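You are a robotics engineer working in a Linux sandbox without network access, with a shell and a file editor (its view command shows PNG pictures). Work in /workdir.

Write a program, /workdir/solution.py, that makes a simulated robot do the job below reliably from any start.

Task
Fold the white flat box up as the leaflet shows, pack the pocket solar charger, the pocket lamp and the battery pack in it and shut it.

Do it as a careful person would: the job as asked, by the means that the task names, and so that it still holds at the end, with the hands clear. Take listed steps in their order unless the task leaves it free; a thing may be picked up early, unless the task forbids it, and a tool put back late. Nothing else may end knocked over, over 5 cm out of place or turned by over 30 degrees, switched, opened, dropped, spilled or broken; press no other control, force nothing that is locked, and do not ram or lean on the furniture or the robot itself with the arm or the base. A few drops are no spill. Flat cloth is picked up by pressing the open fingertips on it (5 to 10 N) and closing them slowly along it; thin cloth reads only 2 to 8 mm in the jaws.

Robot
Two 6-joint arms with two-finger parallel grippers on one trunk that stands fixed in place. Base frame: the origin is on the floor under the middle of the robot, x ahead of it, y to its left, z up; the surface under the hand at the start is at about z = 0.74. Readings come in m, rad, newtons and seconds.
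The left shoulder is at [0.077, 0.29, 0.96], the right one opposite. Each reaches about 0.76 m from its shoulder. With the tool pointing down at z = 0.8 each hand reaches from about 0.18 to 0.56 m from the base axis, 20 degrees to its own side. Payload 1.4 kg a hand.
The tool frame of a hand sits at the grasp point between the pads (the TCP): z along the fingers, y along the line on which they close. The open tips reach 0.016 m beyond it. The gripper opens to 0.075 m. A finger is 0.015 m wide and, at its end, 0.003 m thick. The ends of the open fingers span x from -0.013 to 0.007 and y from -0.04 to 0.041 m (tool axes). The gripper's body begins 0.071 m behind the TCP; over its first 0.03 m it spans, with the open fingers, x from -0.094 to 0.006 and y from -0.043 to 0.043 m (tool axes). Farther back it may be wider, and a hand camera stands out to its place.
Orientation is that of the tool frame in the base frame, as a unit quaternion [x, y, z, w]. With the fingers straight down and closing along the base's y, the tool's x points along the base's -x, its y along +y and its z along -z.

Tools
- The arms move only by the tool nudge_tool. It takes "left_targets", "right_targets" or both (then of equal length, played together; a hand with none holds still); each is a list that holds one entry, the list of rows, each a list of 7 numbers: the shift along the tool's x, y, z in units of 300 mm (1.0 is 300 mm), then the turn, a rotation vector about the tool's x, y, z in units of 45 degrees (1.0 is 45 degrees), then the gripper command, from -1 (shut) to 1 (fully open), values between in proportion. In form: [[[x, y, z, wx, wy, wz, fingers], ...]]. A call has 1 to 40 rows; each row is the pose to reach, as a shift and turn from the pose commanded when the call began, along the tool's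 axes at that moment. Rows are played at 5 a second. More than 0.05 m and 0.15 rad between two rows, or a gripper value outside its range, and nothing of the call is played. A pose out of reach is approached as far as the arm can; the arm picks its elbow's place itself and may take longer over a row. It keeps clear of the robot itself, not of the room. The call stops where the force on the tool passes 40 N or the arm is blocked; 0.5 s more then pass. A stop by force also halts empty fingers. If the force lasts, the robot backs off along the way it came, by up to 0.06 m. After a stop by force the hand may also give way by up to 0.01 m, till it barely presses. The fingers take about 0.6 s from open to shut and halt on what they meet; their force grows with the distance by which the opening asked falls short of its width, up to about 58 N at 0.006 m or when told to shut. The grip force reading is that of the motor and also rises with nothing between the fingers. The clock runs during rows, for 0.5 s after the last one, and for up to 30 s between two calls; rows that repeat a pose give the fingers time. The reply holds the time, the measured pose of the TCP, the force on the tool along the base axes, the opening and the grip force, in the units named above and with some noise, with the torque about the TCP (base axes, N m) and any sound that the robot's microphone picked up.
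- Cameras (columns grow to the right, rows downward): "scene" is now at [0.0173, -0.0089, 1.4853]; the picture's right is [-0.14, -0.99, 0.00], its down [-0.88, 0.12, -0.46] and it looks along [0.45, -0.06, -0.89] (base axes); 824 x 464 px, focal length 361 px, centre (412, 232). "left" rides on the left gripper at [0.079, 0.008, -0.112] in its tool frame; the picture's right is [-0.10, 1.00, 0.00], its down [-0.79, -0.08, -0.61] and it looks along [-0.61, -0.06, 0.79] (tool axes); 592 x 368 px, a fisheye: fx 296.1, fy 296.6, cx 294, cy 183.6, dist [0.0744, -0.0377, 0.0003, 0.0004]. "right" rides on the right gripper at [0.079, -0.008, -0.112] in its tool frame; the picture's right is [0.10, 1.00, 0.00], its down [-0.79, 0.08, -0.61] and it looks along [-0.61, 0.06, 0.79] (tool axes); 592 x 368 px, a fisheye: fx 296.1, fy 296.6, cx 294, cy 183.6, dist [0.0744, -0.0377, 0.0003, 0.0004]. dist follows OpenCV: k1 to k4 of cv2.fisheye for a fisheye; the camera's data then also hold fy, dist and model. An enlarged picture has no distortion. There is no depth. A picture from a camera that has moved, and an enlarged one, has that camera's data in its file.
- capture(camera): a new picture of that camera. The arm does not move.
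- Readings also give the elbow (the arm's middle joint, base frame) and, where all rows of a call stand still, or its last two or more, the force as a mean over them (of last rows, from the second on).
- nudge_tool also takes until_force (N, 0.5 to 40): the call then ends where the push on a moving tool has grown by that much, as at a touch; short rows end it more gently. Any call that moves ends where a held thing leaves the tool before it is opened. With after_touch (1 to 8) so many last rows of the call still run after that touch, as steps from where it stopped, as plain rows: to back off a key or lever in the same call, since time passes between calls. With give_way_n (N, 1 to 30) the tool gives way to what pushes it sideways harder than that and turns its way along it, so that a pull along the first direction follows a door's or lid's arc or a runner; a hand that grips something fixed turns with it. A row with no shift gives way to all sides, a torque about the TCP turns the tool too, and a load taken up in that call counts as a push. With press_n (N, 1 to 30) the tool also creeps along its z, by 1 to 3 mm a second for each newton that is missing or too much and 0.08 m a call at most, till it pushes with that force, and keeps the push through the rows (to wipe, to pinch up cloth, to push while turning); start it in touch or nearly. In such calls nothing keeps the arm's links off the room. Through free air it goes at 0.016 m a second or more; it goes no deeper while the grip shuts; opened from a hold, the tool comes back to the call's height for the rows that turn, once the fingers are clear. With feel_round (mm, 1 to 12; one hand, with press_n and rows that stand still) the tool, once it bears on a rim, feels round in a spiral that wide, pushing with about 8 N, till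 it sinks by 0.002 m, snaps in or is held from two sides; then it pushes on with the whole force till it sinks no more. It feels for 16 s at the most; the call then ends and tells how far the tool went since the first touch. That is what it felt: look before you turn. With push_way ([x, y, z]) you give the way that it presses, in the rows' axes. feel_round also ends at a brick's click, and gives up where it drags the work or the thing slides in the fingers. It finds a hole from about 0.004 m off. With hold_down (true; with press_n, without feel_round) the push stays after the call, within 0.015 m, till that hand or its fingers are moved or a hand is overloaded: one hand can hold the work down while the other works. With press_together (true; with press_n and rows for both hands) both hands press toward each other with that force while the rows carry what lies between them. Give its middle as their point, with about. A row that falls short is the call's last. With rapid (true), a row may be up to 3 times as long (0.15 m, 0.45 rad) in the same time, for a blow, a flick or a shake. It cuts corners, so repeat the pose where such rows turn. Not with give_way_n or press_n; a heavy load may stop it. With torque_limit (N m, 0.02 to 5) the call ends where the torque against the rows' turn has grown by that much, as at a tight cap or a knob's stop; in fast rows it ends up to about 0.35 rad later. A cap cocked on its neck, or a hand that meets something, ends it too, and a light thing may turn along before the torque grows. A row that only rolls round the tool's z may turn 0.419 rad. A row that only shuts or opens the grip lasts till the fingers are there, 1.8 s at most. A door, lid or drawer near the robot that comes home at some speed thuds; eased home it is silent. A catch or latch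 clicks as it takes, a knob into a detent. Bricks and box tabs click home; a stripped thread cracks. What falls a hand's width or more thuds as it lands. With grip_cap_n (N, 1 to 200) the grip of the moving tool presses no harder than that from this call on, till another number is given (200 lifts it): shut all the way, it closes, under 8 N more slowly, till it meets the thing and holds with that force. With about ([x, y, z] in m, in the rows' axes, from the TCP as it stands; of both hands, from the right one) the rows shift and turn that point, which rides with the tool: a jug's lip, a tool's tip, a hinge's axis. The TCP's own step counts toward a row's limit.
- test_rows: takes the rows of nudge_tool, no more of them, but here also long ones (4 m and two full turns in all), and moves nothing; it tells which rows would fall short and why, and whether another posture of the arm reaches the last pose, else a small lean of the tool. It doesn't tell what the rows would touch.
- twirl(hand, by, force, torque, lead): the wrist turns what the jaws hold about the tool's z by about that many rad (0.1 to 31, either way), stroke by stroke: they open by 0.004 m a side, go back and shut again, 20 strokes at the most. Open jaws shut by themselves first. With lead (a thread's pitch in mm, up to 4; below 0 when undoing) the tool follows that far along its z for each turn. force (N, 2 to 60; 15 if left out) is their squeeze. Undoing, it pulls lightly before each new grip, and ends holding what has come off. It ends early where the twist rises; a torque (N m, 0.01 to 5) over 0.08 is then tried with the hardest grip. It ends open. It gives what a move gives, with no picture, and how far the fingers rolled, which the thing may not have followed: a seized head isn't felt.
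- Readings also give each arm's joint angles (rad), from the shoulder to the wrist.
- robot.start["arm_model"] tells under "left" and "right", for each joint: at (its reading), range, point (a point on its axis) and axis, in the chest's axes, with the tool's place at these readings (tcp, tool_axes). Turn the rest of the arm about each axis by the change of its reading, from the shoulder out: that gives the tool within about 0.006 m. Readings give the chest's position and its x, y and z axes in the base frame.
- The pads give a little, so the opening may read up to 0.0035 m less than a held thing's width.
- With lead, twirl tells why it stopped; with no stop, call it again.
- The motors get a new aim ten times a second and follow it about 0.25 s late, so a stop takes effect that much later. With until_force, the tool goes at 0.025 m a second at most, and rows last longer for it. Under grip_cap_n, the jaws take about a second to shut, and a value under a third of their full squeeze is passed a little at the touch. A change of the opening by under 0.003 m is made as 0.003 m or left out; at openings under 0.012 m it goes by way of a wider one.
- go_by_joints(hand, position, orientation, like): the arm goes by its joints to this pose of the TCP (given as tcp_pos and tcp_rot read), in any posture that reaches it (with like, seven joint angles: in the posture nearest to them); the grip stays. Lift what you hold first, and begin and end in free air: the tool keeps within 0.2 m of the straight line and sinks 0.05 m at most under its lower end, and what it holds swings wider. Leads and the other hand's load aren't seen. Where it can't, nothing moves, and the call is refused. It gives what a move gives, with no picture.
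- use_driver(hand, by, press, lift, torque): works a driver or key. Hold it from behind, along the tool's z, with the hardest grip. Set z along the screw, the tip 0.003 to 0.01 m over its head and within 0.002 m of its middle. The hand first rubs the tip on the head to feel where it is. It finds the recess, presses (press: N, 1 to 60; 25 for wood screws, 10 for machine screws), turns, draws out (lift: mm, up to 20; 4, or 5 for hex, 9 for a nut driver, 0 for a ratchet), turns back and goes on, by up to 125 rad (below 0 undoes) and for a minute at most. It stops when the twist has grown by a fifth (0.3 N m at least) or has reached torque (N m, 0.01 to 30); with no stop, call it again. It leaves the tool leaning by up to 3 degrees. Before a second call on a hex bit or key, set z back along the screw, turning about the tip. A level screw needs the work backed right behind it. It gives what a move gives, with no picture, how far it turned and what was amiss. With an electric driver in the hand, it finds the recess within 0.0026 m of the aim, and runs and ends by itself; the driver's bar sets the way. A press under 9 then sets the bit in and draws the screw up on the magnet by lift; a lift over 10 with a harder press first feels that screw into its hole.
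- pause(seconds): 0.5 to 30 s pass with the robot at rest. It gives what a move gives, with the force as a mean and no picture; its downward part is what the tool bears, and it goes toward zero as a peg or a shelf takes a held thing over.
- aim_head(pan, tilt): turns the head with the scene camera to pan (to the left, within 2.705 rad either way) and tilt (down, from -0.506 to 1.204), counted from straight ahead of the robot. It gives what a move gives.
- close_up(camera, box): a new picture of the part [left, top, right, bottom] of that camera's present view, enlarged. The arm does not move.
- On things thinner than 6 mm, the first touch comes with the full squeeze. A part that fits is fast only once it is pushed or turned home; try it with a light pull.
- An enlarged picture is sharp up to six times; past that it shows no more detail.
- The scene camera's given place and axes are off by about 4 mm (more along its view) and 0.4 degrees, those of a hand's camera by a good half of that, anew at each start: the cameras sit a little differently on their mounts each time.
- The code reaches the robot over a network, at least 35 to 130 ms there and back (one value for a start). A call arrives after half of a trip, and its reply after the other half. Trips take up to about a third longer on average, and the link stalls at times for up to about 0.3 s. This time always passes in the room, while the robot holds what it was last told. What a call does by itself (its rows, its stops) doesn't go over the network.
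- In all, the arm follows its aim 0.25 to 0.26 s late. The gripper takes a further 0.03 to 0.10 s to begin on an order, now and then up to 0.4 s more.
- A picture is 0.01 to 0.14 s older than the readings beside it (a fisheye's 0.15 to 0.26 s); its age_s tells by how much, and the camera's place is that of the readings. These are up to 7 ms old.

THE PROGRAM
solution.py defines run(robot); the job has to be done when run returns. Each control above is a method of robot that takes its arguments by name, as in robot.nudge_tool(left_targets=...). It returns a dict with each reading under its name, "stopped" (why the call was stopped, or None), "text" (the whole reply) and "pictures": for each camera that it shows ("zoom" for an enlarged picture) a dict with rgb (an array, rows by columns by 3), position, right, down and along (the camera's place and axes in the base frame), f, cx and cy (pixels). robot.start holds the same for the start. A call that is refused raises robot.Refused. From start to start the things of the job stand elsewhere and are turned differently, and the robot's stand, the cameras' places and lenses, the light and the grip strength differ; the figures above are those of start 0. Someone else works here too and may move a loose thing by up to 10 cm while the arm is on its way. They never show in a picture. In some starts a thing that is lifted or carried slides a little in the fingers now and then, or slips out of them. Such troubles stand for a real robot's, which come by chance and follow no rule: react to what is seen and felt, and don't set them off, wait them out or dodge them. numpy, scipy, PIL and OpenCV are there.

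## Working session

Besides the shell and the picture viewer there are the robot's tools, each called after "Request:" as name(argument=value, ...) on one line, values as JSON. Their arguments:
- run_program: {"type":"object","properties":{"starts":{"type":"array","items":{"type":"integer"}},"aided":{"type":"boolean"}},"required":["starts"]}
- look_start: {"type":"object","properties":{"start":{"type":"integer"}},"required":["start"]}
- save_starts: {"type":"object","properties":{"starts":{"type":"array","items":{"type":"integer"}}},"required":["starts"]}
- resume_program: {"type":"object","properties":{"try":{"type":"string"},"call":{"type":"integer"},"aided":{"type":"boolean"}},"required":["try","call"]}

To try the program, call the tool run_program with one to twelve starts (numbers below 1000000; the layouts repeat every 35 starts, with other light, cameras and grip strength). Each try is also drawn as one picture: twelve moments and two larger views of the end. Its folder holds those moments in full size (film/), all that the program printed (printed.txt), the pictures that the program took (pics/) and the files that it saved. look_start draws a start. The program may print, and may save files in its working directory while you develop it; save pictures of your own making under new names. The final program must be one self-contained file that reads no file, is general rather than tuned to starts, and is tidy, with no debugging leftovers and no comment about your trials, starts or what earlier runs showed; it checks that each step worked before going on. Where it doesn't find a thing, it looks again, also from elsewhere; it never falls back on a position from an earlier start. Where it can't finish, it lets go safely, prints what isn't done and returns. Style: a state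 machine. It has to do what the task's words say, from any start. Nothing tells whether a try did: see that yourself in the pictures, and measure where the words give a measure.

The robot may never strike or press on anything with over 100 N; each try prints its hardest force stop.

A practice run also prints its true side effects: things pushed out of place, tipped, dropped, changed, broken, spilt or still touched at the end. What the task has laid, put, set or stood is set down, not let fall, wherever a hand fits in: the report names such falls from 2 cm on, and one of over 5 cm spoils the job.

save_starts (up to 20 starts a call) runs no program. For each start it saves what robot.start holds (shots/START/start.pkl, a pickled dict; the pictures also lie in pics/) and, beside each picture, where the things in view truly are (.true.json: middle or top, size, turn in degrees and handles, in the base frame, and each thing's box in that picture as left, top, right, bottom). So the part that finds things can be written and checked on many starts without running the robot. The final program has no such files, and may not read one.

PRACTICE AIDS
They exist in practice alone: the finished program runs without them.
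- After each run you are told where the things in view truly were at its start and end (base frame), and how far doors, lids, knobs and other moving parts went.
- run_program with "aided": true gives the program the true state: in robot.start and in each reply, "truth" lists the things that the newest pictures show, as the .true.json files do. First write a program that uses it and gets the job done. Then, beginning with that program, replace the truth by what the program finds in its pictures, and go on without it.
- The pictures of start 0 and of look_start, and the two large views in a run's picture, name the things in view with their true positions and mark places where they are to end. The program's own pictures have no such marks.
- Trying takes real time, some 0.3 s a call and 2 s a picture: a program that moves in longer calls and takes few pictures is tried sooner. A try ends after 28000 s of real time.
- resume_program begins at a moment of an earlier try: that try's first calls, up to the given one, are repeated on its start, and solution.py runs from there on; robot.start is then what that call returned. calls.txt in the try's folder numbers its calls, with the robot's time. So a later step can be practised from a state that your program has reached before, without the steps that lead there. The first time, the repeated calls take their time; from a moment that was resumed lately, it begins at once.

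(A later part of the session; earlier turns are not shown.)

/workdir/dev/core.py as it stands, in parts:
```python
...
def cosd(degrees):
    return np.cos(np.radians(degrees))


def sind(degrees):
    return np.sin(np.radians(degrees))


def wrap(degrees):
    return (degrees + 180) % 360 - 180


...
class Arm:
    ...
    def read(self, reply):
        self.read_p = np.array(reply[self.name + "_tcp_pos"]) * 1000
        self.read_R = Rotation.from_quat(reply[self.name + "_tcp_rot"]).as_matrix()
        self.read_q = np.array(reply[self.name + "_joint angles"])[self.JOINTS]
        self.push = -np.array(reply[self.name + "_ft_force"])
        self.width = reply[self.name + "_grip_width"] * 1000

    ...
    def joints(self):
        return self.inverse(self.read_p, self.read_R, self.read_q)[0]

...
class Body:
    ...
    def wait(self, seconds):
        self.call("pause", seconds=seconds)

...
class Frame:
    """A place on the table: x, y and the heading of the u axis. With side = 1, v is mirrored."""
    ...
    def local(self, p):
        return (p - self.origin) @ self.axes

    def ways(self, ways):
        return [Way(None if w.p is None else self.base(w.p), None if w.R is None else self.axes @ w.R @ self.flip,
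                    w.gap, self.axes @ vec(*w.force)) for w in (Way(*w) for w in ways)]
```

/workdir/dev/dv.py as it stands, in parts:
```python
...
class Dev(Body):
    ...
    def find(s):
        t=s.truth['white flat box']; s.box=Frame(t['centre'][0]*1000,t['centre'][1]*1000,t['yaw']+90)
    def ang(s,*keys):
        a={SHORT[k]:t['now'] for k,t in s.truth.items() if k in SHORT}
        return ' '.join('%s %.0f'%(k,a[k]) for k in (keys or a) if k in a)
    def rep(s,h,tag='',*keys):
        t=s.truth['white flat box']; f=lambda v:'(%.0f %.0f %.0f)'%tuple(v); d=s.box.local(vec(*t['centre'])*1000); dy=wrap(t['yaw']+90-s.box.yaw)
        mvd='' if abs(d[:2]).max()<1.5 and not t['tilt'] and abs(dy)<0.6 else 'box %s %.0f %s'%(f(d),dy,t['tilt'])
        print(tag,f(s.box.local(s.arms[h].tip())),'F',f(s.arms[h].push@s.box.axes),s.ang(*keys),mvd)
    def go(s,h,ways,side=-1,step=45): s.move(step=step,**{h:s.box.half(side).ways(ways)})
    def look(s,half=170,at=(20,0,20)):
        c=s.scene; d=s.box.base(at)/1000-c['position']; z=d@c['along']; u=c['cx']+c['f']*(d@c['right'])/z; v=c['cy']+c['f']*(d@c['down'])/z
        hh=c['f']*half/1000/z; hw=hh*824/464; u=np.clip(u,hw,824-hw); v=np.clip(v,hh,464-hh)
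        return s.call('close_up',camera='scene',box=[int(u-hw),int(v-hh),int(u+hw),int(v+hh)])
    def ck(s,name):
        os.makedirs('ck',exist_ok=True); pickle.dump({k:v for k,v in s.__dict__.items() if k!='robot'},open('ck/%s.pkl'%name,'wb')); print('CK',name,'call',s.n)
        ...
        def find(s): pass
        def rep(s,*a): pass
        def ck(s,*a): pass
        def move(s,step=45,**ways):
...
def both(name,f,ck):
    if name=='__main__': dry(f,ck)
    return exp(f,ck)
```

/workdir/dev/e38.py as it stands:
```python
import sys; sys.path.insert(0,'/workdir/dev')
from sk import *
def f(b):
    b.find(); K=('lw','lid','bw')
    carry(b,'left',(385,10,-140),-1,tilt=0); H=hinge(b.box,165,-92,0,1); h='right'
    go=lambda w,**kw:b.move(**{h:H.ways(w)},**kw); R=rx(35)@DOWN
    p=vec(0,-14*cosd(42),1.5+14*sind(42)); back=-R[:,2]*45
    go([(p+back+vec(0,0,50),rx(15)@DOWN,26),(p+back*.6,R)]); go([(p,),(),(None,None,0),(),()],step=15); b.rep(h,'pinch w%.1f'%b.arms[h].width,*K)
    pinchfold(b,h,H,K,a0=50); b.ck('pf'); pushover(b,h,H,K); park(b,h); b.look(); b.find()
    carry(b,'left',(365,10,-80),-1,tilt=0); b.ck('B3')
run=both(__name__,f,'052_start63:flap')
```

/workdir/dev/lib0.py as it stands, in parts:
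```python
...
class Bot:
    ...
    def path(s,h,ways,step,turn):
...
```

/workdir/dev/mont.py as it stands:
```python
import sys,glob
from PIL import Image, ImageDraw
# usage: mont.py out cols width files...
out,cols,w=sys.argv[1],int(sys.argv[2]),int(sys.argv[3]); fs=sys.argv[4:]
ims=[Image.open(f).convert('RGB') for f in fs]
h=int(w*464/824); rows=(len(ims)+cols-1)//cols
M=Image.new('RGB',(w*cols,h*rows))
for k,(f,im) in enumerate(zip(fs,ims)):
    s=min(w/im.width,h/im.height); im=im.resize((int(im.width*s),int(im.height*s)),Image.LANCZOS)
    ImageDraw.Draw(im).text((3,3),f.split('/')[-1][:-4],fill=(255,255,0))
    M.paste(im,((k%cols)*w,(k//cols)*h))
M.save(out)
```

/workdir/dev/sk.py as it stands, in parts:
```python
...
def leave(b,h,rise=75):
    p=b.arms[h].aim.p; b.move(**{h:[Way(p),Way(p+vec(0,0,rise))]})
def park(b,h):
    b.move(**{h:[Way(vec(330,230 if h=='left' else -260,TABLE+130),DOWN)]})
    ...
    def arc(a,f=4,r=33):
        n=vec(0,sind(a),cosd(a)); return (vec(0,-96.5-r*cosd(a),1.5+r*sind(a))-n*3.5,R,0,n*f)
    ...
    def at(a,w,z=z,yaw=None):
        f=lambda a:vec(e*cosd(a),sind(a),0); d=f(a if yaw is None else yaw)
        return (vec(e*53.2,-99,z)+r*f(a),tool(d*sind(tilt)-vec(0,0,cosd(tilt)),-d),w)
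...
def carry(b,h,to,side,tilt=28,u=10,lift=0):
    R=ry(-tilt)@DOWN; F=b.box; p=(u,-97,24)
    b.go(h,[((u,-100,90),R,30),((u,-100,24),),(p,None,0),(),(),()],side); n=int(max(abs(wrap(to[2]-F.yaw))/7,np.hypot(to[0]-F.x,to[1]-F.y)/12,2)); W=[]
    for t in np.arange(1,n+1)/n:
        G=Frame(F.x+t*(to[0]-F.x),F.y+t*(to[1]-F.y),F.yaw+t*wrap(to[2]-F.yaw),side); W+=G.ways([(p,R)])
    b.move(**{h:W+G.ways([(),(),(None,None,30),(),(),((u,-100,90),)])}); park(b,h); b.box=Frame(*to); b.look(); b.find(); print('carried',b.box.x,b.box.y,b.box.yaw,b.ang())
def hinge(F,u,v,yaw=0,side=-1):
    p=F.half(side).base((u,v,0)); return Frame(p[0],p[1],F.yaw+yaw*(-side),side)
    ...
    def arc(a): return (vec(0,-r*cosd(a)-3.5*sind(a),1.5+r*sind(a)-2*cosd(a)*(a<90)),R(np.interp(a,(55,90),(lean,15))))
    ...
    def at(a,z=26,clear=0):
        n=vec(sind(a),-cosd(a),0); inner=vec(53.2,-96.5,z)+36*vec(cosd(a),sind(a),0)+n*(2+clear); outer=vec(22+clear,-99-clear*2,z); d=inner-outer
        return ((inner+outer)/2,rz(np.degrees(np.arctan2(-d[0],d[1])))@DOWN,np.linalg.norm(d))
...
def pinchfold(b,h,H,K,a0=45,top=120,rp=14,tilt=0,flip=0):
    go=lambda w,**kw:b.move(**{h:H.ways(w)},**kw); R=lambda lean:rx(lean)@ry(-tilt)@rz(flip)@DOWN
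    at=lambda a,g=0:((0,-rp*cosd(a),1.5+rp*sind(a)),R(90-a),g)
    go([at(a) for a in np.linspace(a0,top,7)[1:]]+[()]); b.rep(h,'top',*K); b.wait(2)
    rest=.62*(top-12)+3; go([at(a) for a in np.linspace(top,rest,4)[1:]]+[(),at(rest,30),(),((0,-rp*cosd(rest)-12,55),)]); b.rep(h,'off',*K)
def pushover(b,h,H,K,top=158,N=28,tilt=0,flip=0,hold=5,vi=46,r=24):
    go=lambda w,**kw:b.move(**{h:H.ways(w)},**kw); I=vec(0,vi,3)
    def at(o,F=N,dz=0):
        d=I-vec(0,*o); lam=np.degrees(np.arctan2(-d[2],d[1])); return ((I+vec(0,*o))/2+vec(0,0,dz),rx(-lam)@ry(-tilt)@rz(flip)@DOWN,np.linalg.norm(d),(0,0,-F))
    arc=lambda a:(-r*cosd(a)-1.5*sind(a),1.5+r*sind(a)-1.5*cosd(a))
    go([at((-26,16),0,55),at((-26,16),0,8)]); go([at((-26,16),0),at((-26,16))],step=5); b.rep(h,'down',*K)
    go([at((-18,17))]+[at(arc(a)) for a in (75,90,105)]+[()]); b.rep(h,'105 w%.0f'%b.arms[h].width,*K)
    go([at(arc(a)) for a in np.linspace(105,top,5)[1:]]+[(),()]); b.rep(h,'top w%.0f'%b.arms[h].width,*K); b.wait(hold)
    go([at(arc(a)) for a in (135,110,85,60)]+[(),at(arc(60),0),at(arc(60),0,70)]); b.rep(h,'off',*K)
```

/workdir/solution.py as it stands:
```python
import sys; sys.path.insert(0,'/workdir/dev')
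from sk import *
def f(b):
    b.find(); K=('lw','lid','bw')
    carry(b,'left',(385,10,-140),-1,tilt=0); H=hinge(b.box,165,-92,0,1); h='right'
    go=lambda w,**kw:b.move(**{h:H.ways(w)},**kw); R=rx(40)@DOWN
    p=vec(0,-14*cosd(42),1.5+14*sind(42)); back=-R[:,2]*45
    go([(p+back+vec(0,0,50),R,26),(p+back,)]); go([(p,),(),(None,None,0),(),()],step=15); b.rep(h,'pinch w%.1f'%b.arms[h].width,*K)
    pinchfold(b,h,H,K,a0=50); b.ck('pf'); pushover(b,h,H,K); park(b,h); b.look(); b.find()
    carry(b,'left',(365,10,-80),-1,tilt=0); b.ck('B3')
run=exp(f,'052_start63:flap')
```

```bash
cd /workdir; sed -i -e 's/R=rx(35)@DOWN/R=rx(40)@rz(180)@DOWN/' -e 's/rx(15)@DOWN,26/rx(20)@rz(180)@DOWN,26/' -e 's/a0=50)/a0=50,flip=180)/' -e 's/pushover(b,h,H,K)/pushover(b,h,H,K,flip=180)/' dev/e38.py; python3 dev/e38.py; cp dev/e38.py solution.py
```

```text
carried 385 10 -140 fw 89 wt 88 iw 91 rfe 90 rs 89 lfe 90 bw -0 ls 91 rbe 90 lbe 97 lid 0 rw 98 lw 40 fl 104
  ! call 300 right margin 52 x 162 [ 282.2 -146.4  713.2] [-38.3  35.6 123.2  22.2  84.5   0. ]
  ! call 301 right margin 53 x 158 [ 270.7 -119.9  708.5] [-45.6  37.2 121.9  21.6  80.2  -8.6]
  ! call 302 right margin 43 x 158 [ 304.8 -151.7  826.1] [-41.   20.2 115.2  44.7  74.1  -1.4]
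carried 365 10 -80 fw 89 wt 88 iw 91 rfe 90 rs 89 lfe 90 bw -0 ls 91 rbe 90 lbe 97 lid 0 rw 98 lw 40 fl 104
dry end 306 seconds 52.8
```

```bash
cd /workdir; sed -i -e 's/(385,10,-140)/(412,12,-140)/' dev/e38.py; python3 dev/e38.py; cp dev/e38.py solution.py
```

```text
carried 412 12 -140 fw 89 wt 88 iw 91 rfe 90 rs 89 lfe 90 bw -0 ls 91 rbe 90 lbe 97 lid 0 rw 98 lw 40 fl 104
carried 365 10 -80 fw 89 wt 88 iw 91 rfe 90 rs 89 lfe 90 bw -0 ls 91 rbe 90 lbe 97 lid 0 rw 98 lw 40 fl 104
dry end 306 seconds 52.8
```

Request:
resume_program(try="052_start63", call=290, aided=true)

```text
start 63: the program ran to its end; ended at 690 s after 21 calls; force stops 0; side effects: none; picture: runs/054_start63/film.png
truly, at the start (base frame, m): white flat box middle [0.378, -0.088, 0.741], turned -90.0 degrees; pocket solar charger middle [0.356, 0.105, 0.748], turned 56.0 degrees; white flat box inside top [0.38, -0.088, 0.743], turned -90.0 degrees; pocket lamp middle [0.453, 0.107, 0.749], turned -126.0 degrees; battery pack middle [0.548, 0.113, 0.749], turned -26.0 degrees; white flat box front wall middle [0.299, -0.088, 0.741], turned to -0.0 degrees (shut 90.0, open 0.0); white flat box wall top middle [0.273, -0.088, 0.741], turned to -0.0 degrees (shut 90.0, open 0.0); white flat box inner wall middle [0.248, -0.088, 0.741], turned to -0.0 degrees (shut 90.0, open 0.0); white flat box right front ear middle [0.297, -0.207, 0.741], turned to -0.0 degrees (shut 90.0, open 0.0); white flat box right side middle [0.378, -0.207, 0.741], turned to 0.0 degrees (shut 90.0, open 0.0); white flat box left front ear middle [0.297, 0.031, 0.741], turned to -0.0 degrees (shut 90.0, open 0.0); white flat box back wall middle [0.458, -0.088, 0.741], turned to -0.0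 degrees (shut 90.0, open 0.0); white flat box left side middle [0.378, 0.031, 0.741], turned to 0.0 degrees (shut 90.0, open 0.0); white flat box right back ear middle [0.457, -0.207, 0.741], turned to 0.0 degrees (shut 90.0, open 0.0); white flat box left back ear middle [0.457, 0.031, 0.741], turned to 0.0 degrees (shut 90.0, open 0.0); white flat box lid middle [0.532, -0.088, 0.741], turned to -0.0 degrees (shut 90.0, open 0.0)
truly, at the end (base frame, m): white flat box middle [0.351, 0.042, 0.741], turned -171.0 degrees; pocket solar charger middle [0.272, 0.161, 0.748], turned 63.0 degrees; white flat box inside top [0.351, 0.041, 0.743], turned -171.0 degrees; pocket lamp middle [0.399, 0.17, 0.749], turned -92.0 degrees; battery pack middle [0.549, 0.119, 0.749], turned -22.0 degrees; white flat box wall top middle [0.342, 0.095, 0.787], turned to 88.5 degrees (shut 90.0, open 0.0); white flat box lid flap middle [0.384, -0.155, 0.759], turned to 103.4 degrees (shut 90.0, open 0.0); white flat box front wall middle [0.342, 0.098, 0.764], turned to 89.4 degrees (shut 90.0, open 0.0); white flat box inner wall middle [0.343, 0.091, 0.765], turned to 90.6 degrees (shut 90.0, open 0.0); white flat box right lid wing middle [0.288, -0.126, 0.758], turned to 97.7 degrees (shut 90.0, open 0.0); white flat box lid middle [0.376, -0.109, 0.742], turned to 0.0 degrees (shut 90.0, open 0.0); white flat box left side middle [0.446, 0.058, 0.764], turned to 91.1 degrees (shut 90.0, open 0.0); white flat box right side middle [0.257, 0.027, 0.764], turned to 91.7 degrees (shut 90.0, open 0.0); white flat box left lid wing middle [0.474, -0.095, 0.756], turned to 66.2 degrees (shut 90.0, open 0.0); white flat box right back ear middle [0.291, -0.028, 0.763], turned to 77.1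 degrees (shut 90.0, open 0.0); white flat box back wall middle [0.364, -0.036, 0.742], turned to 0.0 degrees (shut 90.0, open 0.0)
truly, parts that move: white flat box front wall turns from 90 (shut) to 0 (open) degrees: -0 at the start, -0 to 89.4 on the way, 89.4 at the end; white flat box wall top turns from 90 (shut) to 0 (open) degrees: -0 at the start, -0 to 88.5 on the way, 88.5 at the end; white flat box inner wall turns from 90 (shut) to 0 (open) degrees: -0 at the start, -0 to 90.6 on the way, 90.6 at the end; white flat box right front ear turns from 90 (shut) to 0 (open) degrees: -0 at the start, -0 to -0 on the way, -0 at the end; white flat box right side turns from 90 (shut) to 0 (open) degrees: 0 at the start, 0 to 91.7 on the way, 91.7 at the end; white flat box left front ear turns from 90 (shut) to 0 (open) degrees: -0 at the start, -0 to -0 on the way, -0 at the end; white flat box back wall turns from 90 (shut) to 0 (open) degrees: -0 at the start, -0.1 to 0.1 on the way, 0 at the end; white flat box left side turns from 90 (shut) to 0 (open) degrees: 0 at the start, 0 to 91.1 on the way, 91.1 at the end
carried 405.0 18.0 221.0 fw 89 wt 88 iw 91 rfe 90 rs 92 lfe 90 bw 0 ls 91 rbe 90 lbe 97 lid -0 rw 98 lw 40 fl 104
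pinch w2.0 (165 100 11) F (0 0 1) lw 50 lid 0 bw 0 
top (166 85 11) F (0 0 -0) lw 120 lid -1 bw -0 
off (165 112 54) F (0 1 0) lw 66 lid -0 bw 0 box (2 -1 2) 0 0
CK pf call 299
down (166 80 4) F (-1 -4 -27) lw 66 lid 0 bw -0 box (2 -1 2) 0 0
105 w47 (168 71 15) F (-1 0 0) lw 79 lid 0 bw -0 box (-2 -8 1) -3 0
top w26 (167 65 6) F (3 -1 1) lw 78 lid 0 bw -0 box (-5 -15 2) -7 0
off (165 81 81) F (-1 -1 1) lw 66 lid 0 bw -0 box (-5 -15 2) -7 0
carried 351.0 42.0 -81.0 fw 89 wt 88 iw 91 rfe 90 rs 92 lfe 90 bw 0 ls 91 rbe 77 lbe 97 lid 0 rw 98 lw 66 fl 103
CK B3 call 311
```

```bash
cd /workdir; ls runs/054_start63/film runs/054_start63/pics | tr '\n' ' '; tail -7 runs/054_start63/calls.txt | cut -c1-200; python3 dev/mont.py pics/a.png 3 540 $(ls runs/054_start63/film/* | tail -4) $(ls runs/054_start63/pics/*.png | tail -2)
```

```text
runs/054_start63/film: 00_618s.png 01_618s.png 02_652s.png 03_652s.png 04_652s.png 05_652s.png 06_687s.png 07_687s.png 08_687s.png 09_687s.png 10_690s.png 11_690s.png  runs/054_start63/pics: 350_zoom.json 350_zoom.png 364_zoom.json 364_zoom.png 369_zoom.json 369_zoom.png 305 675.8 s nudge_tool
306 677.5 s nudge_tool
307 677.6 s close_up
308 683.4 s nudge_tool
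309 687.3 s nudge_tool
310 690.1 s nudge_tool
311 690.1 s close_up
```

View /workdir/pics/a.png

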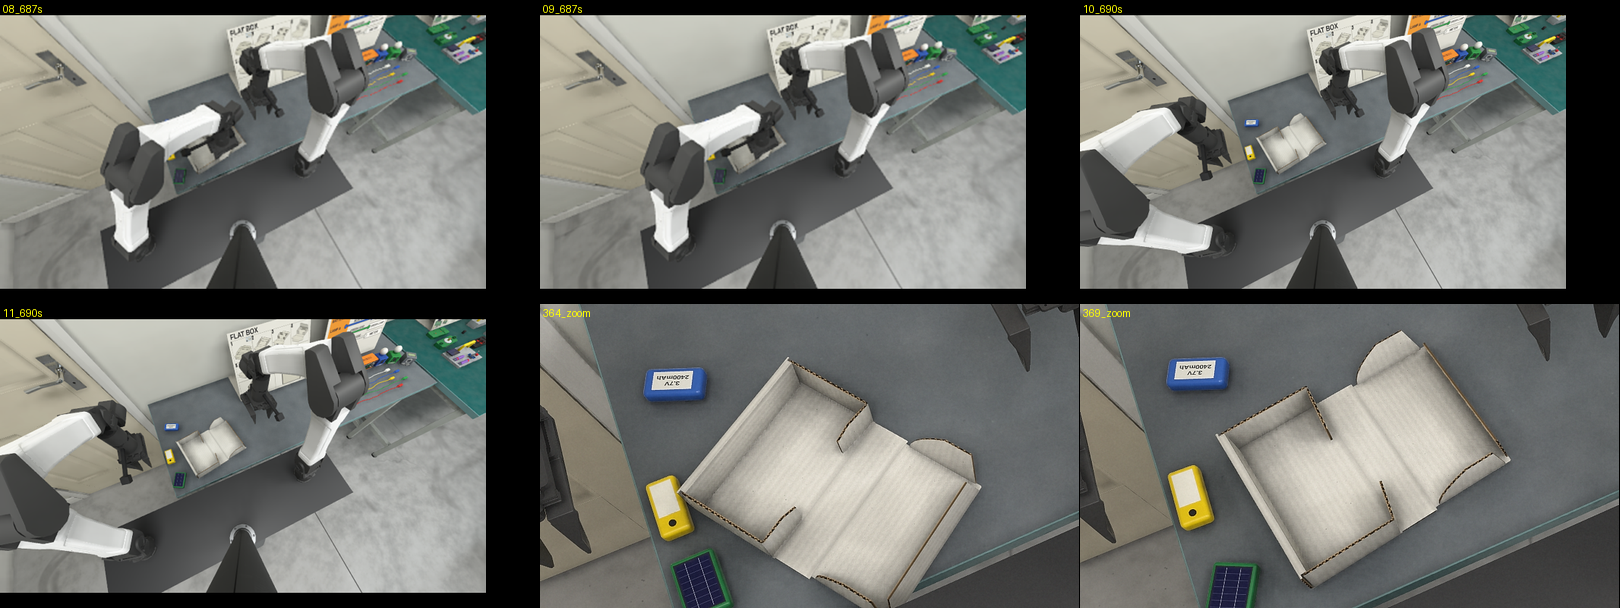

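```bash
cd /workdir; python3 - <<'E'
s=open('dev/sk.py').read()
s=s.replace("[at(arc(a)) for a in (75,90,105)]+[()])","[at(arc(a)) for a in (75,90,105,105)])")
s=s.replace("[at(arc(a)) for a in np.linspace(105,top,5)[1:]]+[(),()])","[at(arc(a)) for a in [*np.linspace(105,top,5)[1:],top,top]])")
s=s.replace("[at(arc(a)) for a in (135,110,85,60)]+[(),at(","[at(arc(a)) for a in (135,110,85,60,60)]+[at(")
s=s.replace("b.go(h,[((u,-100,90),R,30),((u,-100,24),),(p,None,0),(),(),()],side); n=","b.go(h,[((u,-100,90),R,30),((u,-100,24),)],side); b.rep(h,'at','rbe'); b.go(h,[(p,None,0),(),(),()],side); b.rep(h,'w%.0f'%b.arms[h].width,'rbe'); p=(u,-97,27); n=")
s=s.replace("b.move(**{h:W+G.ways([(),(),(None,None,30),","b.move(**{h:W}); b.box=Frame(*to); b.rep(h,'there','rbe'); b.move(**{h:G.ways([((u,-97,24),),(),(None,None,30),")
open('dev/sk.py','w').write(s)
E
cat > dev/e39.py <<'E'
import sys; sys.path.insert(0,'/workdir/dev')
from sk import *
def f(b):
    b.find(); K=('lw','lid','bw'); H=hinge(b.box,165,-92,0,1); h='right'
    pushover(b,h,H,K,flip=180); park(b,h); b.look(); b.find()
    carry(b,'left',(375,0,-80),-1,tilt=0,u=0); b.ck('B3')
run=both(__name__,f,'054_start63:pf')
E
python3 dev/e39.py; cp dev/e39.py solution.py
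```

```text
carried 375 0 -80 fw 89 wt 88 iw 91 rfe 90 rs 92 lfe 90 bw 0 ls 91 rbe 90 lbe 97 lid -0 rw 98 lw 66 fl 104
dry end 310 seconds 25.8
```

Request:
resume_program(try="054_start63", call=299, aided=true)

```text
start 63: the program ran to its end; ended at 687 s after 14 calls; force stops 0; side effects: none; picture: runs/055_start63/film.png
truly, at the start (base frame, m): white flat box middle [0.378, -0.088, 0.741], turned -90.0 degrees; pocket solar charger middle [0.356, 0.105, 0.748], turned 56.0 degrees; white flat box inside top [0.38, -0.088, 0.743], turned -90.0 degrees; pocket lamp middle [0.453, 0.107, 0.749], turned -126.0 degrees; battery pack middle [0.548, 0.113, 0.749], turned -26.0 degrees; white flat box front wall middle [0.299, -0.088, 0.741], turned to -0.0 degrees (shut 90.0, open 0.0); white flat box wall top middle [0.273, -0.088, 0.741], turned to -0.0 degrees (shut 90.0, open 0.0); white flat box inner wall middle [0.248, -0.088, 0.741], turned to -0.0 degrees (shut 90.0, open 0.0); white flat box right front ear middle [0.297, -0.207, 0.741], turned to -0.0 degrees (shut 90.0, open 0.0); white flat box right side middle [0.378, -0.207, 0.741], turned to 0.0 degrees (shut 90.0, open 0.0); white flat box left front ear middle [0.297, 0.031, 0.741], turned to -0.0 degrees (shut 90.0, open 0.0); white flat box back wall middle [0.458, -0.088, 0.741], turned to -0.0 degrees (shut 90.0, open 0.0); white flat box left side middle [0.378, 0.031, 0.741], turned to 0.0 degrees (shut 90.0, open 0.0); white flat box right back ear middle [0.457, -0.207, 0.741], turned to 0.0 degrees (shut 90.0, open 0.0); white flat box left back ear middle [0.457, 0.031, 0.741], turned to 0.0 degrees (shut 90.0, open 0.0); white flat box lid middle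 [0.532, -0.088, 0.741], turned to -0.0 degrees (shut 90.0, open 0.0)
truly, at the end (base frame, m): white flat box middle [0.363, 0.011, 0.742], turned -170.0 degrees; pocket solar charger middle [0.299, 0.162, 0.748], turned 90.0 degrees; white flat box inside top [0.363, 0.009, 0.743], turned -170.0 degrees; pocket lamp middle [0.399, 0.168, 0.749], turned -90.0 degrees; battery pack middle [0.549, 0.119, 0.749], turned -22.0 degrees; white flat box lid flap middle [0.397, -0.187, 0.759], turned to 103.4 degrees (shut 90.0, open 0.0); white flat box right lid wing middle [0.301, -0.158, 0.758], turned to 97.7 degrees (shut 90.0, open 0.0); white flat box wall top middle [0.354, 0.063, 0.787], turned to 88.5 degrees (shut 90.0, open 0.0); white flat box lid middle [0.389, -0.141, 0.742], turned to -0.1 degrees (shut 90.0, open 0.0); white flat box front wall middle [0.354, 0.067, 0.764], turned to 89.4 degrees (shut 90.0, open 0.0); white flat box inner wall middle [0.355, 0.06, 0.765], turned to 90.6 degrees (shut 90.0, open 0.0); white flat box left lid wing middle [0.479, -0.128, 0.758], turned to 92.8 degrees (shut 90.0, open 0.0); white flat box right back ear middle [0.303, -0.054, 0.763], turned to 89.8 degrees (shut 90.0, open 0.0); white flat box back wall middle [0.376, -0.068, 0.742], turned to 0.0 degrees (shut 90.0, open 0.0); white flat box right side middle [0.269, -0.006, 0.764], turned to 91.7 degrees (shut 90.0, open 0.0); white flat box left side middle [0.458, 0.027, 0.764], turned to 91.1 degrees (shut 90.0, open 0.0)
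truly, parts that move: white flat box front wall turns from 90 (shut) to 0 (open) degrees: -0 at the start, -0 to 89.4 on the way, 89.4 at the end; white flat box wall top turns from 90 (shut) to 0 (open) degrees: -0 at the start, -0 to 88.5 on the way, 88.5 at the end; white flat box inner wall turns from 90 (shut) to 0 (open) degrees: -0 at the start, -0 to 90.6 on the way, 90.6 at the end; white flat box right front ear turns from 90 (shut) to 0 (open) degrees: -0 at the start, -0 to -0 on the way, -0 at the end; white flat box right side turns from 90 (shut) to 0 (open) degrees: 0 at the start, 0 to 91.7 on the way, 91.7 at the end; white flat box left front ear turns from 90 (shut) to 0 (open) degrees: -0 at the start, -0 to -0 on the way, -0 at the end; white flat box back wall turns from 90 (shut) to 0 (open) degrees: -0 at the start, -0.1 to 2.7 on the way, 0 at the end; white flat box left side turns from 90 (shut) to 0 (open) degrees: 0 at the start, 0 to 91.1 on the way, 91.1 at the end
down (167 80 3) F (1 -4 -28) lw 66 lid 0 bw -0 
105 w46 (167 64 8) F (0 -2 -28) lw 112 lid 0 bw -0 
top w25 (166 58 2) F (1 0 -25) lw 158 lid 0 bw -0 
off (165 77 80) F (-0 2 0) lw 93 lid 0 bw -0 
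at (1 -107 23) F (-0 0 -0) rbe 90 
w2 (1 -104 23) F (0 -0 -0) rbe 90 box (-0 -8 2) 0 0
there (-9 -105 26) F (-1 0 -1) rbe 90 box (-12 -10 5) 0 3
carried 363.0 11.0 -80.0 fw 89 wt 88 iw 91 rfe 90 rs 92 lfe 90 bw 0 ls 91 rbe 90 lbe 97 lid -0 rw 98 lw 93 fl 103
CK B3 call 313
```

```bash
cd /workdir; cat > dev/e40.py <<'E'
import sys; sys.path.insert(0,'/workdir/dev')
from sk import *
def f(b):
    b.find(); K=('bw','lid','fl','rw','lw','wt'); h='right'; go=lambda w,**kw:b.go(h,w,**kw)
    R=ry(-35)@rz(90)@DOWN
    b.go('left',[((-70,0,110),R,0),((-55,0,56),)]); b.rep('left','above')
    d=vec(-54,0,56)-b.box.local(b.arms['left'].tip())+vec(-1,0,0); p=vec(-54,0,48)+d*vec(1,1,0)
    b.go('left',[(p,),(p,None,None,(0,0,-15))],step=4); b.rep('left','held',*K)
    c=vec(56.5,0,1.5); w=lambda a,g:(c+ry(-a)@(vec(165,-90,20)-c),ry(20-a)@rx(-8)@rz(180)@DOWN,g,ry(-a)@vec(0,0,1.5*(a>0)))
    go([(w(0,30)[0]+vec(20,0,60),w(0,30)[1],30),w(0,30),w(0,0),w(0,0),w(0,0),w(0,0)]); b.rep(h,'w%.0f'%b.arms[h].width,*K)
    go([w(a,0) for a in (10,20,30,42,42,42,30,20,20)]+[w(20,30)]*3+[(w(20,30)[0]+vec(0,0,50),)],step=20); b.rep(h,'set',*K); b.ck('set')
    S=lambda lean:ry(lean)@rz(-90)@DOWN
    go([((235,0,110),S(25),0),((225,0,15),S(40)),((185,0,12),)]); b.rep(h,'under',*K)
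    def back(a,r=122): n=vec(-sind(a),0,cosd(a)); return (c+r*vec(cosd(a),0,sind(a))-n*5,S(40),0,n*1.5)
    def top(a,f=2.5,r=76): n=vec(-cosd(a),0,-sind(a)); return (vec(56.5-r*sind(a),0,46.5+r*cosd(a))-n*4,S(40-a/5),0,n*f)
    go([back(a) for a in (20,35,50,65,80,90)],step=20); b.rep(h,'up',*K); b.ck('up')
    for a in (20,40,55,65,72,80,90): go([top(a)],step=15); b.rep(h,a,*K)
    b.look(110,(0,0,40))
    for F in (5,10,20): go([top(90,F)]); b.rep(h,'F%d'%F,*K)
    b.wait(5); go([top(90,0),((-10,0,120),)],step=15); b.rep(h,'off',*K); leave(b,'left'); park(b,'left'); park(b,h); b.wait(5); b.look(110,(0,0,40)); print(b.ang()); b.ck('shut')
run=both(__name__,f,'055_start63:B3')
E
python3 dev/e40.py; cp dev/e40.py solution.py
```

```text
TROUBLE after call 317 the right hand cannot reach [ 356. -190.  848.]
dry end 317 seconds 13.2
```

```bash
cd /workdir; sed -i 's/ry(lean)@rz(-90)@DOWN/ry(lean)@rz(90)@DOWN/' dev/e40.py; python3 dev/e40.py; cp dev/e40.py solution.py
```

```text
fw 89 wt 88 iw 91 rfe 90 rs 92 lfe 90 bw 0 ls 91 rbe 90 lbe 97 lid -0 rw 98 lw 93 fl 103
dry end 333 seconds 36.4
```

Request:
resume_program(try="055_start63", call=313, aided=true)

```text
start 63: the program ran to its end; ended at 735 s after 24 calls; force stops 0; side effects: none; picture: runs/056_start63/film.png
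truly, at the start (base frame, m): white flat box middle [0.378, -0.088, 0.741], turned -90.0 degrees; pocket solar charger middle [0.356, 0.105, 0.748], turned 56.0 degrees; white flat box inside top [0.38, -0.088, 0.743], turned -90.0 degrees; pocket lamp middle [0.453, 0.107, 0.749], turned -126.0 degrees; battery pack middle [0.548, 0.113, 0.749], turned -26.0 degrees; white flat box front wall middle [0.299, -0.088, 0.741], turned to -0.0 degrees (shut 90.0, open 0.0); white flat box wall top middle [0.273, -0.088, 0.741], turned to -0.0 degrees (shut 90.0, open 0.0); white flat box inner wall middle [0.248, -0.088, 0.741], turned to -0.0 degrees (shut 90.0, open 0.0); white flat box right front ear middle [0.297, -0.207, 0.741], turned to -0.0 degrees (shut 90.0, open 0.0); white flat box right side middle [0.378, -0.207, 0.741], turned to 0.0 degrees (shut 90.0, open 0.0); white flat box left front ear middle [0.297, 0.031, 0.741], turned to -0.0 degrees (shut 90.0, open 0.0); white flat box back wall middle [0.458, -0.088, 0.741], turned to -0.0 degrees (shut 90.0, open 0.0); white flat box left side middle [0.378, 0.031, 0.741], turned to 0.0 degrees (shut 90.0, open 0.0); white flat box right back ear middle [0.457, -0.207, 0.741], turned to 0.0 degrees (shut 90.0, open 0.0); white flat box left back ear middle [0.457, 0.031, 0.741], turned to 0.0 degrees (shut 90.0, open 0.0); white flat box lid middle [0.532, -0.088, 0.741], turned to -0.0 degrees (shut 90.0, open 0.0)
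truly, at the end (base frame, m): white flat box middle [0.363, 0.012, 0.741], turned -170.0 degrees; pocket solar charger middle [0.299, 0.162, 0.748], turned 90.0 degrees; white flat box inside top [0.363, 0.01, 0.743], turned -170.0 degrees; pocket lamp middle [0.399, 0.168, 0.749], turned -90.0 degrees; battery pack middle [0.549, 0.119, 0.749], turned -22.0 degrees; white flat box wall top middle [0.354, 0.064, 0.787], turned to 88.5 degrees (shut 90.0, open 0.0); white flat box front wall middle [0.353, 0.068, 0.764], turned to 89.4 degrees (shut 90.0, open 0.0); white flat box inner wall middle [0.354, 0.061, 0.765], turned to 90.5 degrees (shut 90.0, open 0.0); white flat box lid middle [0.375, -0.056, 0.826], turned to 56.0 degrees (shut 90.0, open 0.0); white flat box right lid wing middle [0.284, -0.055, 0.824], turned to 97.4 degrees (shut 90.0, open 0.0); white flat box lid flap middle [0.369, -0.025, 0.865], turned to 103.4 degrees (shut 90.0, open 0.0); white flat box right back ear middle [0.303, -0.053, 0.763], turned to 89.6 degrees (shut 90.0, open 0.0); white flat box back wall middle [0.375, -0.058, 0.759], turned to 52.0 degrees (shut 90.0, open 0.0); white flat box right side middle [0.269, -0.005, 0.764], turned to 91.6 degrees (shut 90.0, open 0.0); white flat box left side middle [0.458, 0.028, 0.764], turned to 91.0 degrees (shut 90.0, open 0.0); white flat box left lid wing middle [0.462, -0.024, 0.824], turned to 92.0 degrees (shut 90.0, open 0.0)
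truly, parts that move: white flat box front wall turns from 90 (shut) to 0 (open) degrees: -0 at the start, -0 to 90.5 on the way, 89.4 at the end; white flat box wall top turns from 90 (shut) to 0 (open) degrees: -0 at the start, -0 to 88.5 on the way, 88.5 at the end; white flat box inner wall turns from 90 (shut) to 0 (open) degrees: -0 at the start, -0 to 90.6 on the way, 90.5 at the end; white flat box right front ear turns from 90 (shut) to 0 (open) degrees: -0 at the start, -0 to 90 on the way, 89.6 at the end; white flat box right side turns from 90 (shut) to 0 (open) degrees: 0 at the start, 0 to 91.7 on the way, 91.6 at the end; white flat box left front ear turns from 90 (shut) to 0 (open) degrees: -0 at the start, -0 to -0 on the way, -0 at the end; white flat box back wall turns from 90 (shut) to 0 (open) degrees: -0 at the start, -0.1 to 90.8 on the way, 52 at the end; white flat box left side turns from 90 (shut) to 0 (open) degrees: 0 at the start, 0 to 91.1 on the way, 91 at the end
above (-58 -5 51) F (-0 0 -1) fw 89 wt 88 iw 91 rfe 90 rs 92 lfe 90 bw 0 ls 91 rbe 90 lbe 97 lid -0 rw 98 lw 93 fl 103 
held (-59 -4 42) F (0 -0 -17) bw 0 lid -0 fl 103 rw 98 lw 93 wt 88 
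w2 (164 -90 18) F (-0 -1 1) bw -0 lid 0 fl 103 rw 98 lw 93 wt 88 
set (154 -91 103) F (-2 1 0) bw -0 lid 4 fl 103 rw 98 lw 93 wt 88 box (1 1 8) 0 7
CK set call 317
under (191 4 10) F (-3 -1 1) bw 1 lid 6 fl 103 rw 98 lw 93 wt 88 box (-1 0 6) 0 4
up (61 -1 121) F (-1 1 0) bw 68 lid 16 fl 103 rw 98 lw 93 wt 88 box (-1 0 10) 0 9
CK up call 319
20 (30 -1 119) F (-2 1 1) bw 86 lid 15 fl 103 rw 98 lw 93 wt 88 box (-1 0 11) 0 9
40 (11 -1 106) F (-3 3 -2) bw 91 lid 30 fl 103 rw 98 lw 93 wt 88 box (-1 0 10) 0 9
55 (-2 -1 91) F (-2 1 -2) bw 91 lid 50 fl 103 rw 98 lw 93 wt 88 box (-1 0 10) 0 9
65 (-8 -1 79) F (-2 -0 -3) bw 91 lid 64 fl 103 rw 98 lw 93 wt 88 box (-1 0 11) 0 9
72 (-10 -1 69) F (-2 3 -3) bw 91 lid 75 fl 103 rw 98 lw 93 wt 88 box (-1 0 11) 0 9
80 (-12 -1 58) F (-2 2 -2) bw 91 lid 86 fl 103 rw 98 lw 93 wt 88 box (-1 0 11) 0 9
90 (-13 -1 45) F (-1 1 -1) bw 90 lid 91 fl 103 rw 98 lw 93 wt 88 box (-4 -0 1) 0 0
F5 (-13 -1 41) F (0 -1 -2) bw 90 lid 94 fl 103 rw 98 lw 93 wt 88 box (-4 -0 1) 0 0
F10 (-12 -1 40) F (-1 1 -7) bw 91 lid 94 fl 104 rw 98 lw 93 wt 88 box (-4 -0 1) 0 0
F20 (-11 -2 38) F (1 1 -18) bw 91 lid 94 fl 104 rw 98 lw 93 wt 88 box (-4 -0 1) 0 0
off (-7 -1 116) F (-0 0 0) bw 74 lid 60 fl 103 rw 98 lw 93 wt 88 box (-8 -1 4) 0 3
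fw 89 wt 88 iw 90 rfe 90 rs 92 lfe 90 bw 52 ls 91 rbe 90 lbe 90 lid 56 rw 97 lw 92 fl 103
CK shut call 337
```

```bash
cd /workdir; cat >> dev/sk.py <<'E'
def qe(b,h):
    a=b.arms[h]; print(' qe',h[0],((a.q-a.joints())*1000).round(),a.heading.round(1),(a.tip()-a.aim.p).round())
GRIP=rz(90)@DOWN
def haul(b,o,to,lean=0):
    """pinch the front wall and carry the box; the pinch stays"""
    F=b.box; R=rx(-lean)@GRIP; p=(-53,0,26)
    b.go(o,[((-53,0,90),R,36),(p,)]); qe(b,o); b.go(o,[(p,None,0),(),(),()]); n=int(max(abs(wrap(to[2]-F.yaw))/7,np.hypot(to[0]-F.x,to[1]-F.y)/15,2)); W=[]
    for t in np.arange(1,n+1)/n: W+=Frame(F.x+t*(to[0]-F.x),F.y+t*(to[1]-F.y),F.yaw+t*wrap(to[2]-F.yaw)).ways([((-53,0,28),R)])
    b.move(**{o:W}); b.box=Frame(*to); qe(b,o); b.rep(o,'hauled','wt'); b.find()
def let(b,o,dz=0):
    p=b.arms[o].aim.p-vec(0,0,dz); b.move(**{o:[Way(p),Way(),Way(gap=36),Way(),Way(),Way(p+vec(0,0,65))]})
def acquire(b,h,o,H,K,flip=0,tilt=0,lift=22,lean=45):
    go=lambda w,**kw:b.move(**{h:H.ways(w)},**kw); R=lambda lean:rx(lean)@ry(-tilt)@rz(flip)@DOWN; p0=b.arms[o].aim.p; zh=lift
    b.move(**{o:[Way(p0+vec(0,0,lift))],h:H.ways([((0,-55,90),R(20),40),((0,-50,zh),R(lean))])}); qe(b,h)
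    t=b.truth[K[0]]; print('panel',H.local(vec(*t['centre'])*1000)); K=K[1:]
    go([((0,-13,zh),)],step=12); b.rep(h,'in',*K)
    go([(None,None,g) for g in (28,16,0,0,0,0)]); b.rep(h,'w%.1f'%b.arms[h].width,*K)
    b.move(**{o:[Way(p0-vec(0,0,2))],h:H.ways([((0,-14*sind(lean),1.5+14*cosd(lean)),)])},step=8); b.rep(h,'down',*K); let(b,o); b.rep(h,'let',*K); park(b,o)
E
cat > dev/e41.py <<'E'
import sys; sys.path.insert(0,'/workdir/dev')
from sk import *
def f(b):
    b.find(); h='right'; o='left'
    haul(b,o,(450,-15,-80)); H=hinge(b.box,165,-92,0,-1); K=('rw','lid','bw')
    acquire(b,h,o,H,('right lid wing',)+K,flip=180); pinchfold(b,h,H,K,top=100,flip=180); park(b,h); b.find(); b.ck('rw')
    haul(b,o,(440,15,-140),lean=-15); H=hinge(b.box,165,-92,0,1); K=('lw','lid','bw')
    acquire(b,h,o,H,('left lid wing',)+K,flip=180,lean=42); pinchfold(b,h,H,K,top=100,flip=180); park(b,h); b.find(); b.ck('lw')
    haul(b,o,(440,25,-112),lean=-10); H=hinge(b.box,204.6,0,90); K=('fl','lid','bw')
    acquire(b,h,o,H,('lid flap',)+K); pinchfold(b,h,H,K); b.ck('pf'); pushover(b,h,H,K,top=174,hold=8); park(b,h); b.find()
    haul(b,o,(385,0,-80)); let(b,o,2); park(b,o); b.look(); b.find(); print(b.ang()); b.ck('B3')
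run=both(__name__,f,'047_start63:B2')
E
python3 dev/e41.py 2>&1 | grep -v "qe\|panel"; cp dev/e41.py solution.py
```

```text
  ! call 242 right margin 7 x 123 [ 334.9 -200.2  762.2] [-39.9  24.1 167.8 -52.6  70.3  67.6]
  ! call 243 right margin 9 x 132 [ 345.5 -198.5  761.6] [-38.1  24.4 165.7 -51.2  71.7  68.9]
  ! call 244 right margin 15 x 157 [ 373.1 -193.9  761.6] [-34.6  25.8 160.1 -47.9  74.   71.6]
  ! call 245 right margin 15 x 159 [ 375.6 -192.9  757.3] [-34.4  28.  159.7 -50.1  74.1  71.8]
  ! call 248 right margin 19 x 175 [ 378.4 -192.2  754.7] [-33.   25.1 156.1 -39.5  76.4  71.4]
fw 89 wt 91 iw 88 rfe 90 rs 92 lfe 90 bw 0 ls 92 rbe 89 lbe 98 lid -0 rw 1 lw 1 fl 0
dry end 284 seconds 94.6
```

```bash
cd /workdir; cat dev/rect.py; cat dev/survey.py | head -30; ls runs/044_start63/pics | head -5; ls shots/28 shots/28/pics
```

```text
import json,cv2,numpy as np,sys
sys.path.insert(0,'/workdir/dev')
from lib0 import *
def load(f):
    c=json.load(open(f[:-4]+'.json')); c={k:(A(v) if isinstance(v,list) else v) for k,v in c.items()}
    c['rgb']=cv2.imread(f)[:,:,::-1].copy(); return c
def project(c,P):
    d=A(P)-c['position']; x=d@c['right']; y=d@c['down']; z=d@c['along']
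    if c.get('model')=='fisheye':
        r=np.hypot(x,y); t=np.arctan2(r,z); k=c['dist']; t2=t*t
        s=t*(1+t2*(k[0]+t2*(k[1]+t2*(k[2]+t2*k[3]))))/np.maximum(r,1e-9)
        return np.stack([c['cx']+c['f']*x*s,c['cy']+c['fy']*y*s],-1)
    return np.stack([c['cx']+c['f']*x/z,c['cy']+c['f']*y/z],-1)
if __name__=='__main__':
    S=0.00025; yaw=-2.3; C=A([0.402,-0.12,0.743])
    us=np.arange(0.27,-0.18,-S); vs=np.arange(0.16,-0.16,-S)
    U,V=np.meshgrid(us,vs,indexing='ij'); P=C+np.stack([U,V,0*U],-1)@rz(yaw).T
    acc=np.zeros(U.shape+(3,)); w=np.zeros(U.shape)
    for n in range(2,8):
        c=load(f'runs/004_start0/pics/00{n}_zoom.png'); uv=(project(c,P)-0.5).astype(np.float32)
        im=cv2.remap(c['rgb'],uv[...,0],uv[...,1],cv2.INTER_LINEAR)
        m=(uv[...,0]>1)&(uv[...,0]<822)&(uv[...,1]>1)&(uv[...,1]<462)
        acc+=im*m[...,None]; w+=m
    im=(acc/np.maximum(w,1)[...,None]).astype(np.uint8)
    cv2.imwrite('pics/rect.png',im[:,:,::-1])
    g=im.min(2); m=(g>125).astype(np.uint8)
    cs,hh=cv2.findContours(m,cv2.RETR_CCOMP,cv2.CHAIN_APPROX_NONE)
    for c in cs:
        if cv2.contourArea(c)>1200:
            p=cv2.approxPolyDP(c,2.5,True)[:,0]
            print(cv2.contourArea(c),[(round(float(us[b])*1000,1),round(float(vs[a])*1000,1)) for a,b in p])
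    prof=im[:,540:740].mean((1,2)); prof=cv2.GaussianBlur(prof[:,None],(1,0),sigmaX=1,sigmaY=4)[:,0]
    print([(round(us[i]*1000,1),int(prof[i])) for i in range(20,len(us)-20) if prof[i]==prof[i-14:i+15].min() and 120<prof[i]<np.median(prof[max(0,i-60):i+60])-4])
    for a,b in [(1000,1150),(400,500)]:
        prof=im[a:b].mean((0,2)); prof=cv2.GaussianBlur(prof[:,None],(1,0),sigmaX=1,sigmaY=4)[:,0]
        print([(round(vs[i]*1000,1),int(prof[i])) for i in range(20,len(vs)-20) if prof[i]==prof[i-14:i+15].min() and 120<prof[i]<np.median(prof[max(0,i-60):i+60])-4])
import sys; sys.path.insert(0,'/workdir/dev')
from rect import *
S=0.0035; xs=np.arange(0.95,0.05,-S); ys=np.arange(0.5,-0.75,-S); X,Y=np.meshgrid(xs,ys,indexing='ij'); P=np.stack([X,Y,0*X+0.74],-1)
ims=[]
for n in range(int(sys.argv[1]),int(sys.argv[2])):
    c=load(f'shots/{n}/pics/000_scene.png'); uv=(project(c,P)-0.5).astype(np.float32)
    im=cv2.remap(c['rgb'],uv[...,0],uv[...,1],cv2.INTER_LINEAR)
    for x in (0.2,0.4,0.6,0.8):
        for y in (0.4,0.2,0,-0.2,-0.4,-0.6): cv2.circle(im,(int((0.5-y)/S),int((0.95-x)/S)),2 if y else 3,(255,0,0),-1)
    cv2.putText(im,str(n),(4,18),0,0.6,(0,255,0),2); ims.append(im)
while len(ims)%4: ims.append(ims[0]*0)
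cv2.imwrite(sys.argv[3],np.concatenate([np.concatenate(ims[i:i+4],1) for i in range(0,len(ims),4)])[:,:,::-1])
186_zoom.json
186_zoom.png
190_zoom.json
190_zoom.png
239_zoom.json
shots/28:
pics
start.pkl

shots/28/pics:
000_left.json
000_left.png
000_left.true.json
000_right.json
000_right.png
000_right.true.json
000_scene.json
000_scene.png
000_scene.true.json
```

View /workdir/pics/s2.png

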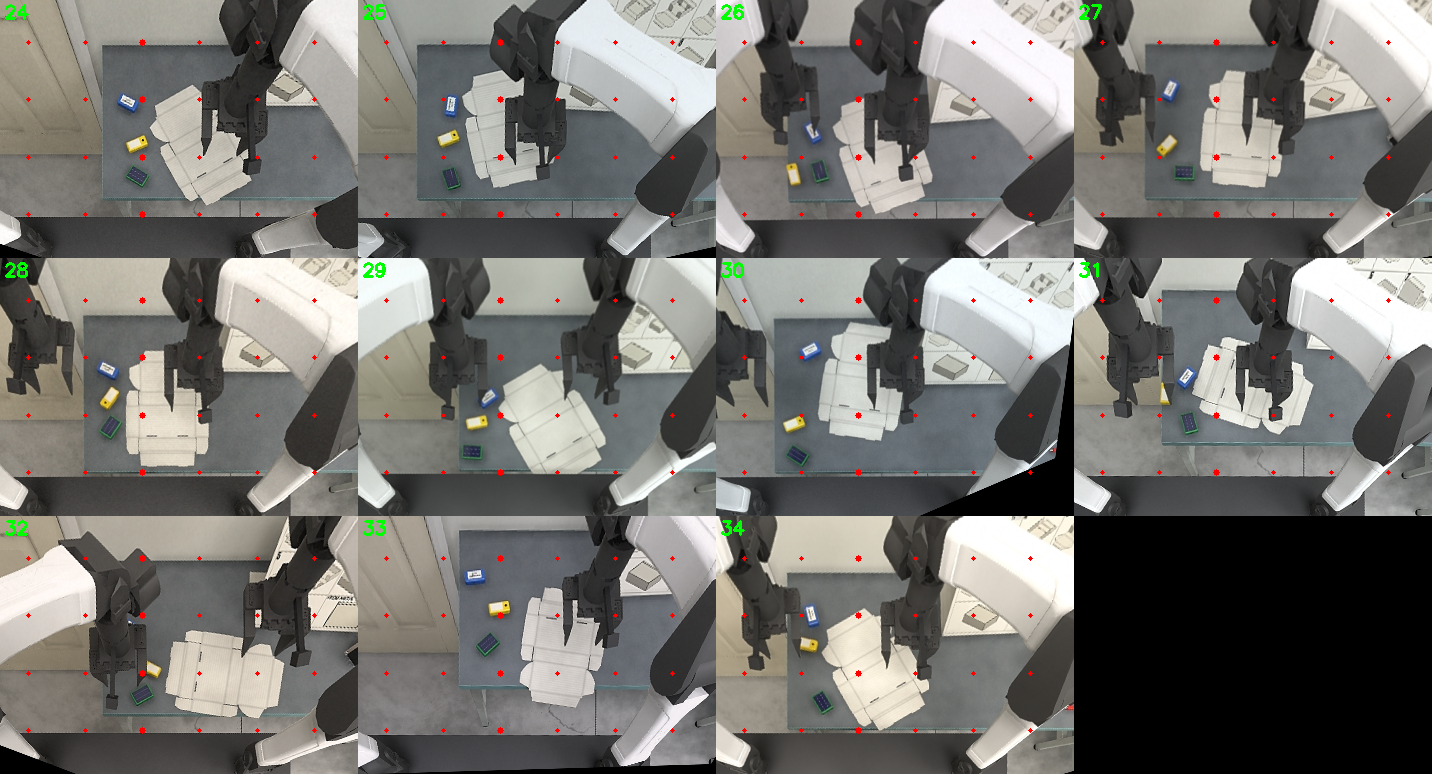

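```bash
cd /workdir; sed -i 's/haul(b,o,(450,-15,-80))/haul(b,o,(470,-5,-62),lean=-15)/' dev/e41.py; python3 dev/e41.py 2>&1 | grep -v "qe\|panel"; cp dev/e41.py solution.py
```

```text
fw 89 wt 91 iw 88 rfe 90 rs 92 lfe 90 bw 0 ls 92 rbe 89 lbe 98 lid -0 rw 1 lw 1 fl 0
dry end 284 seconds 95.8
```

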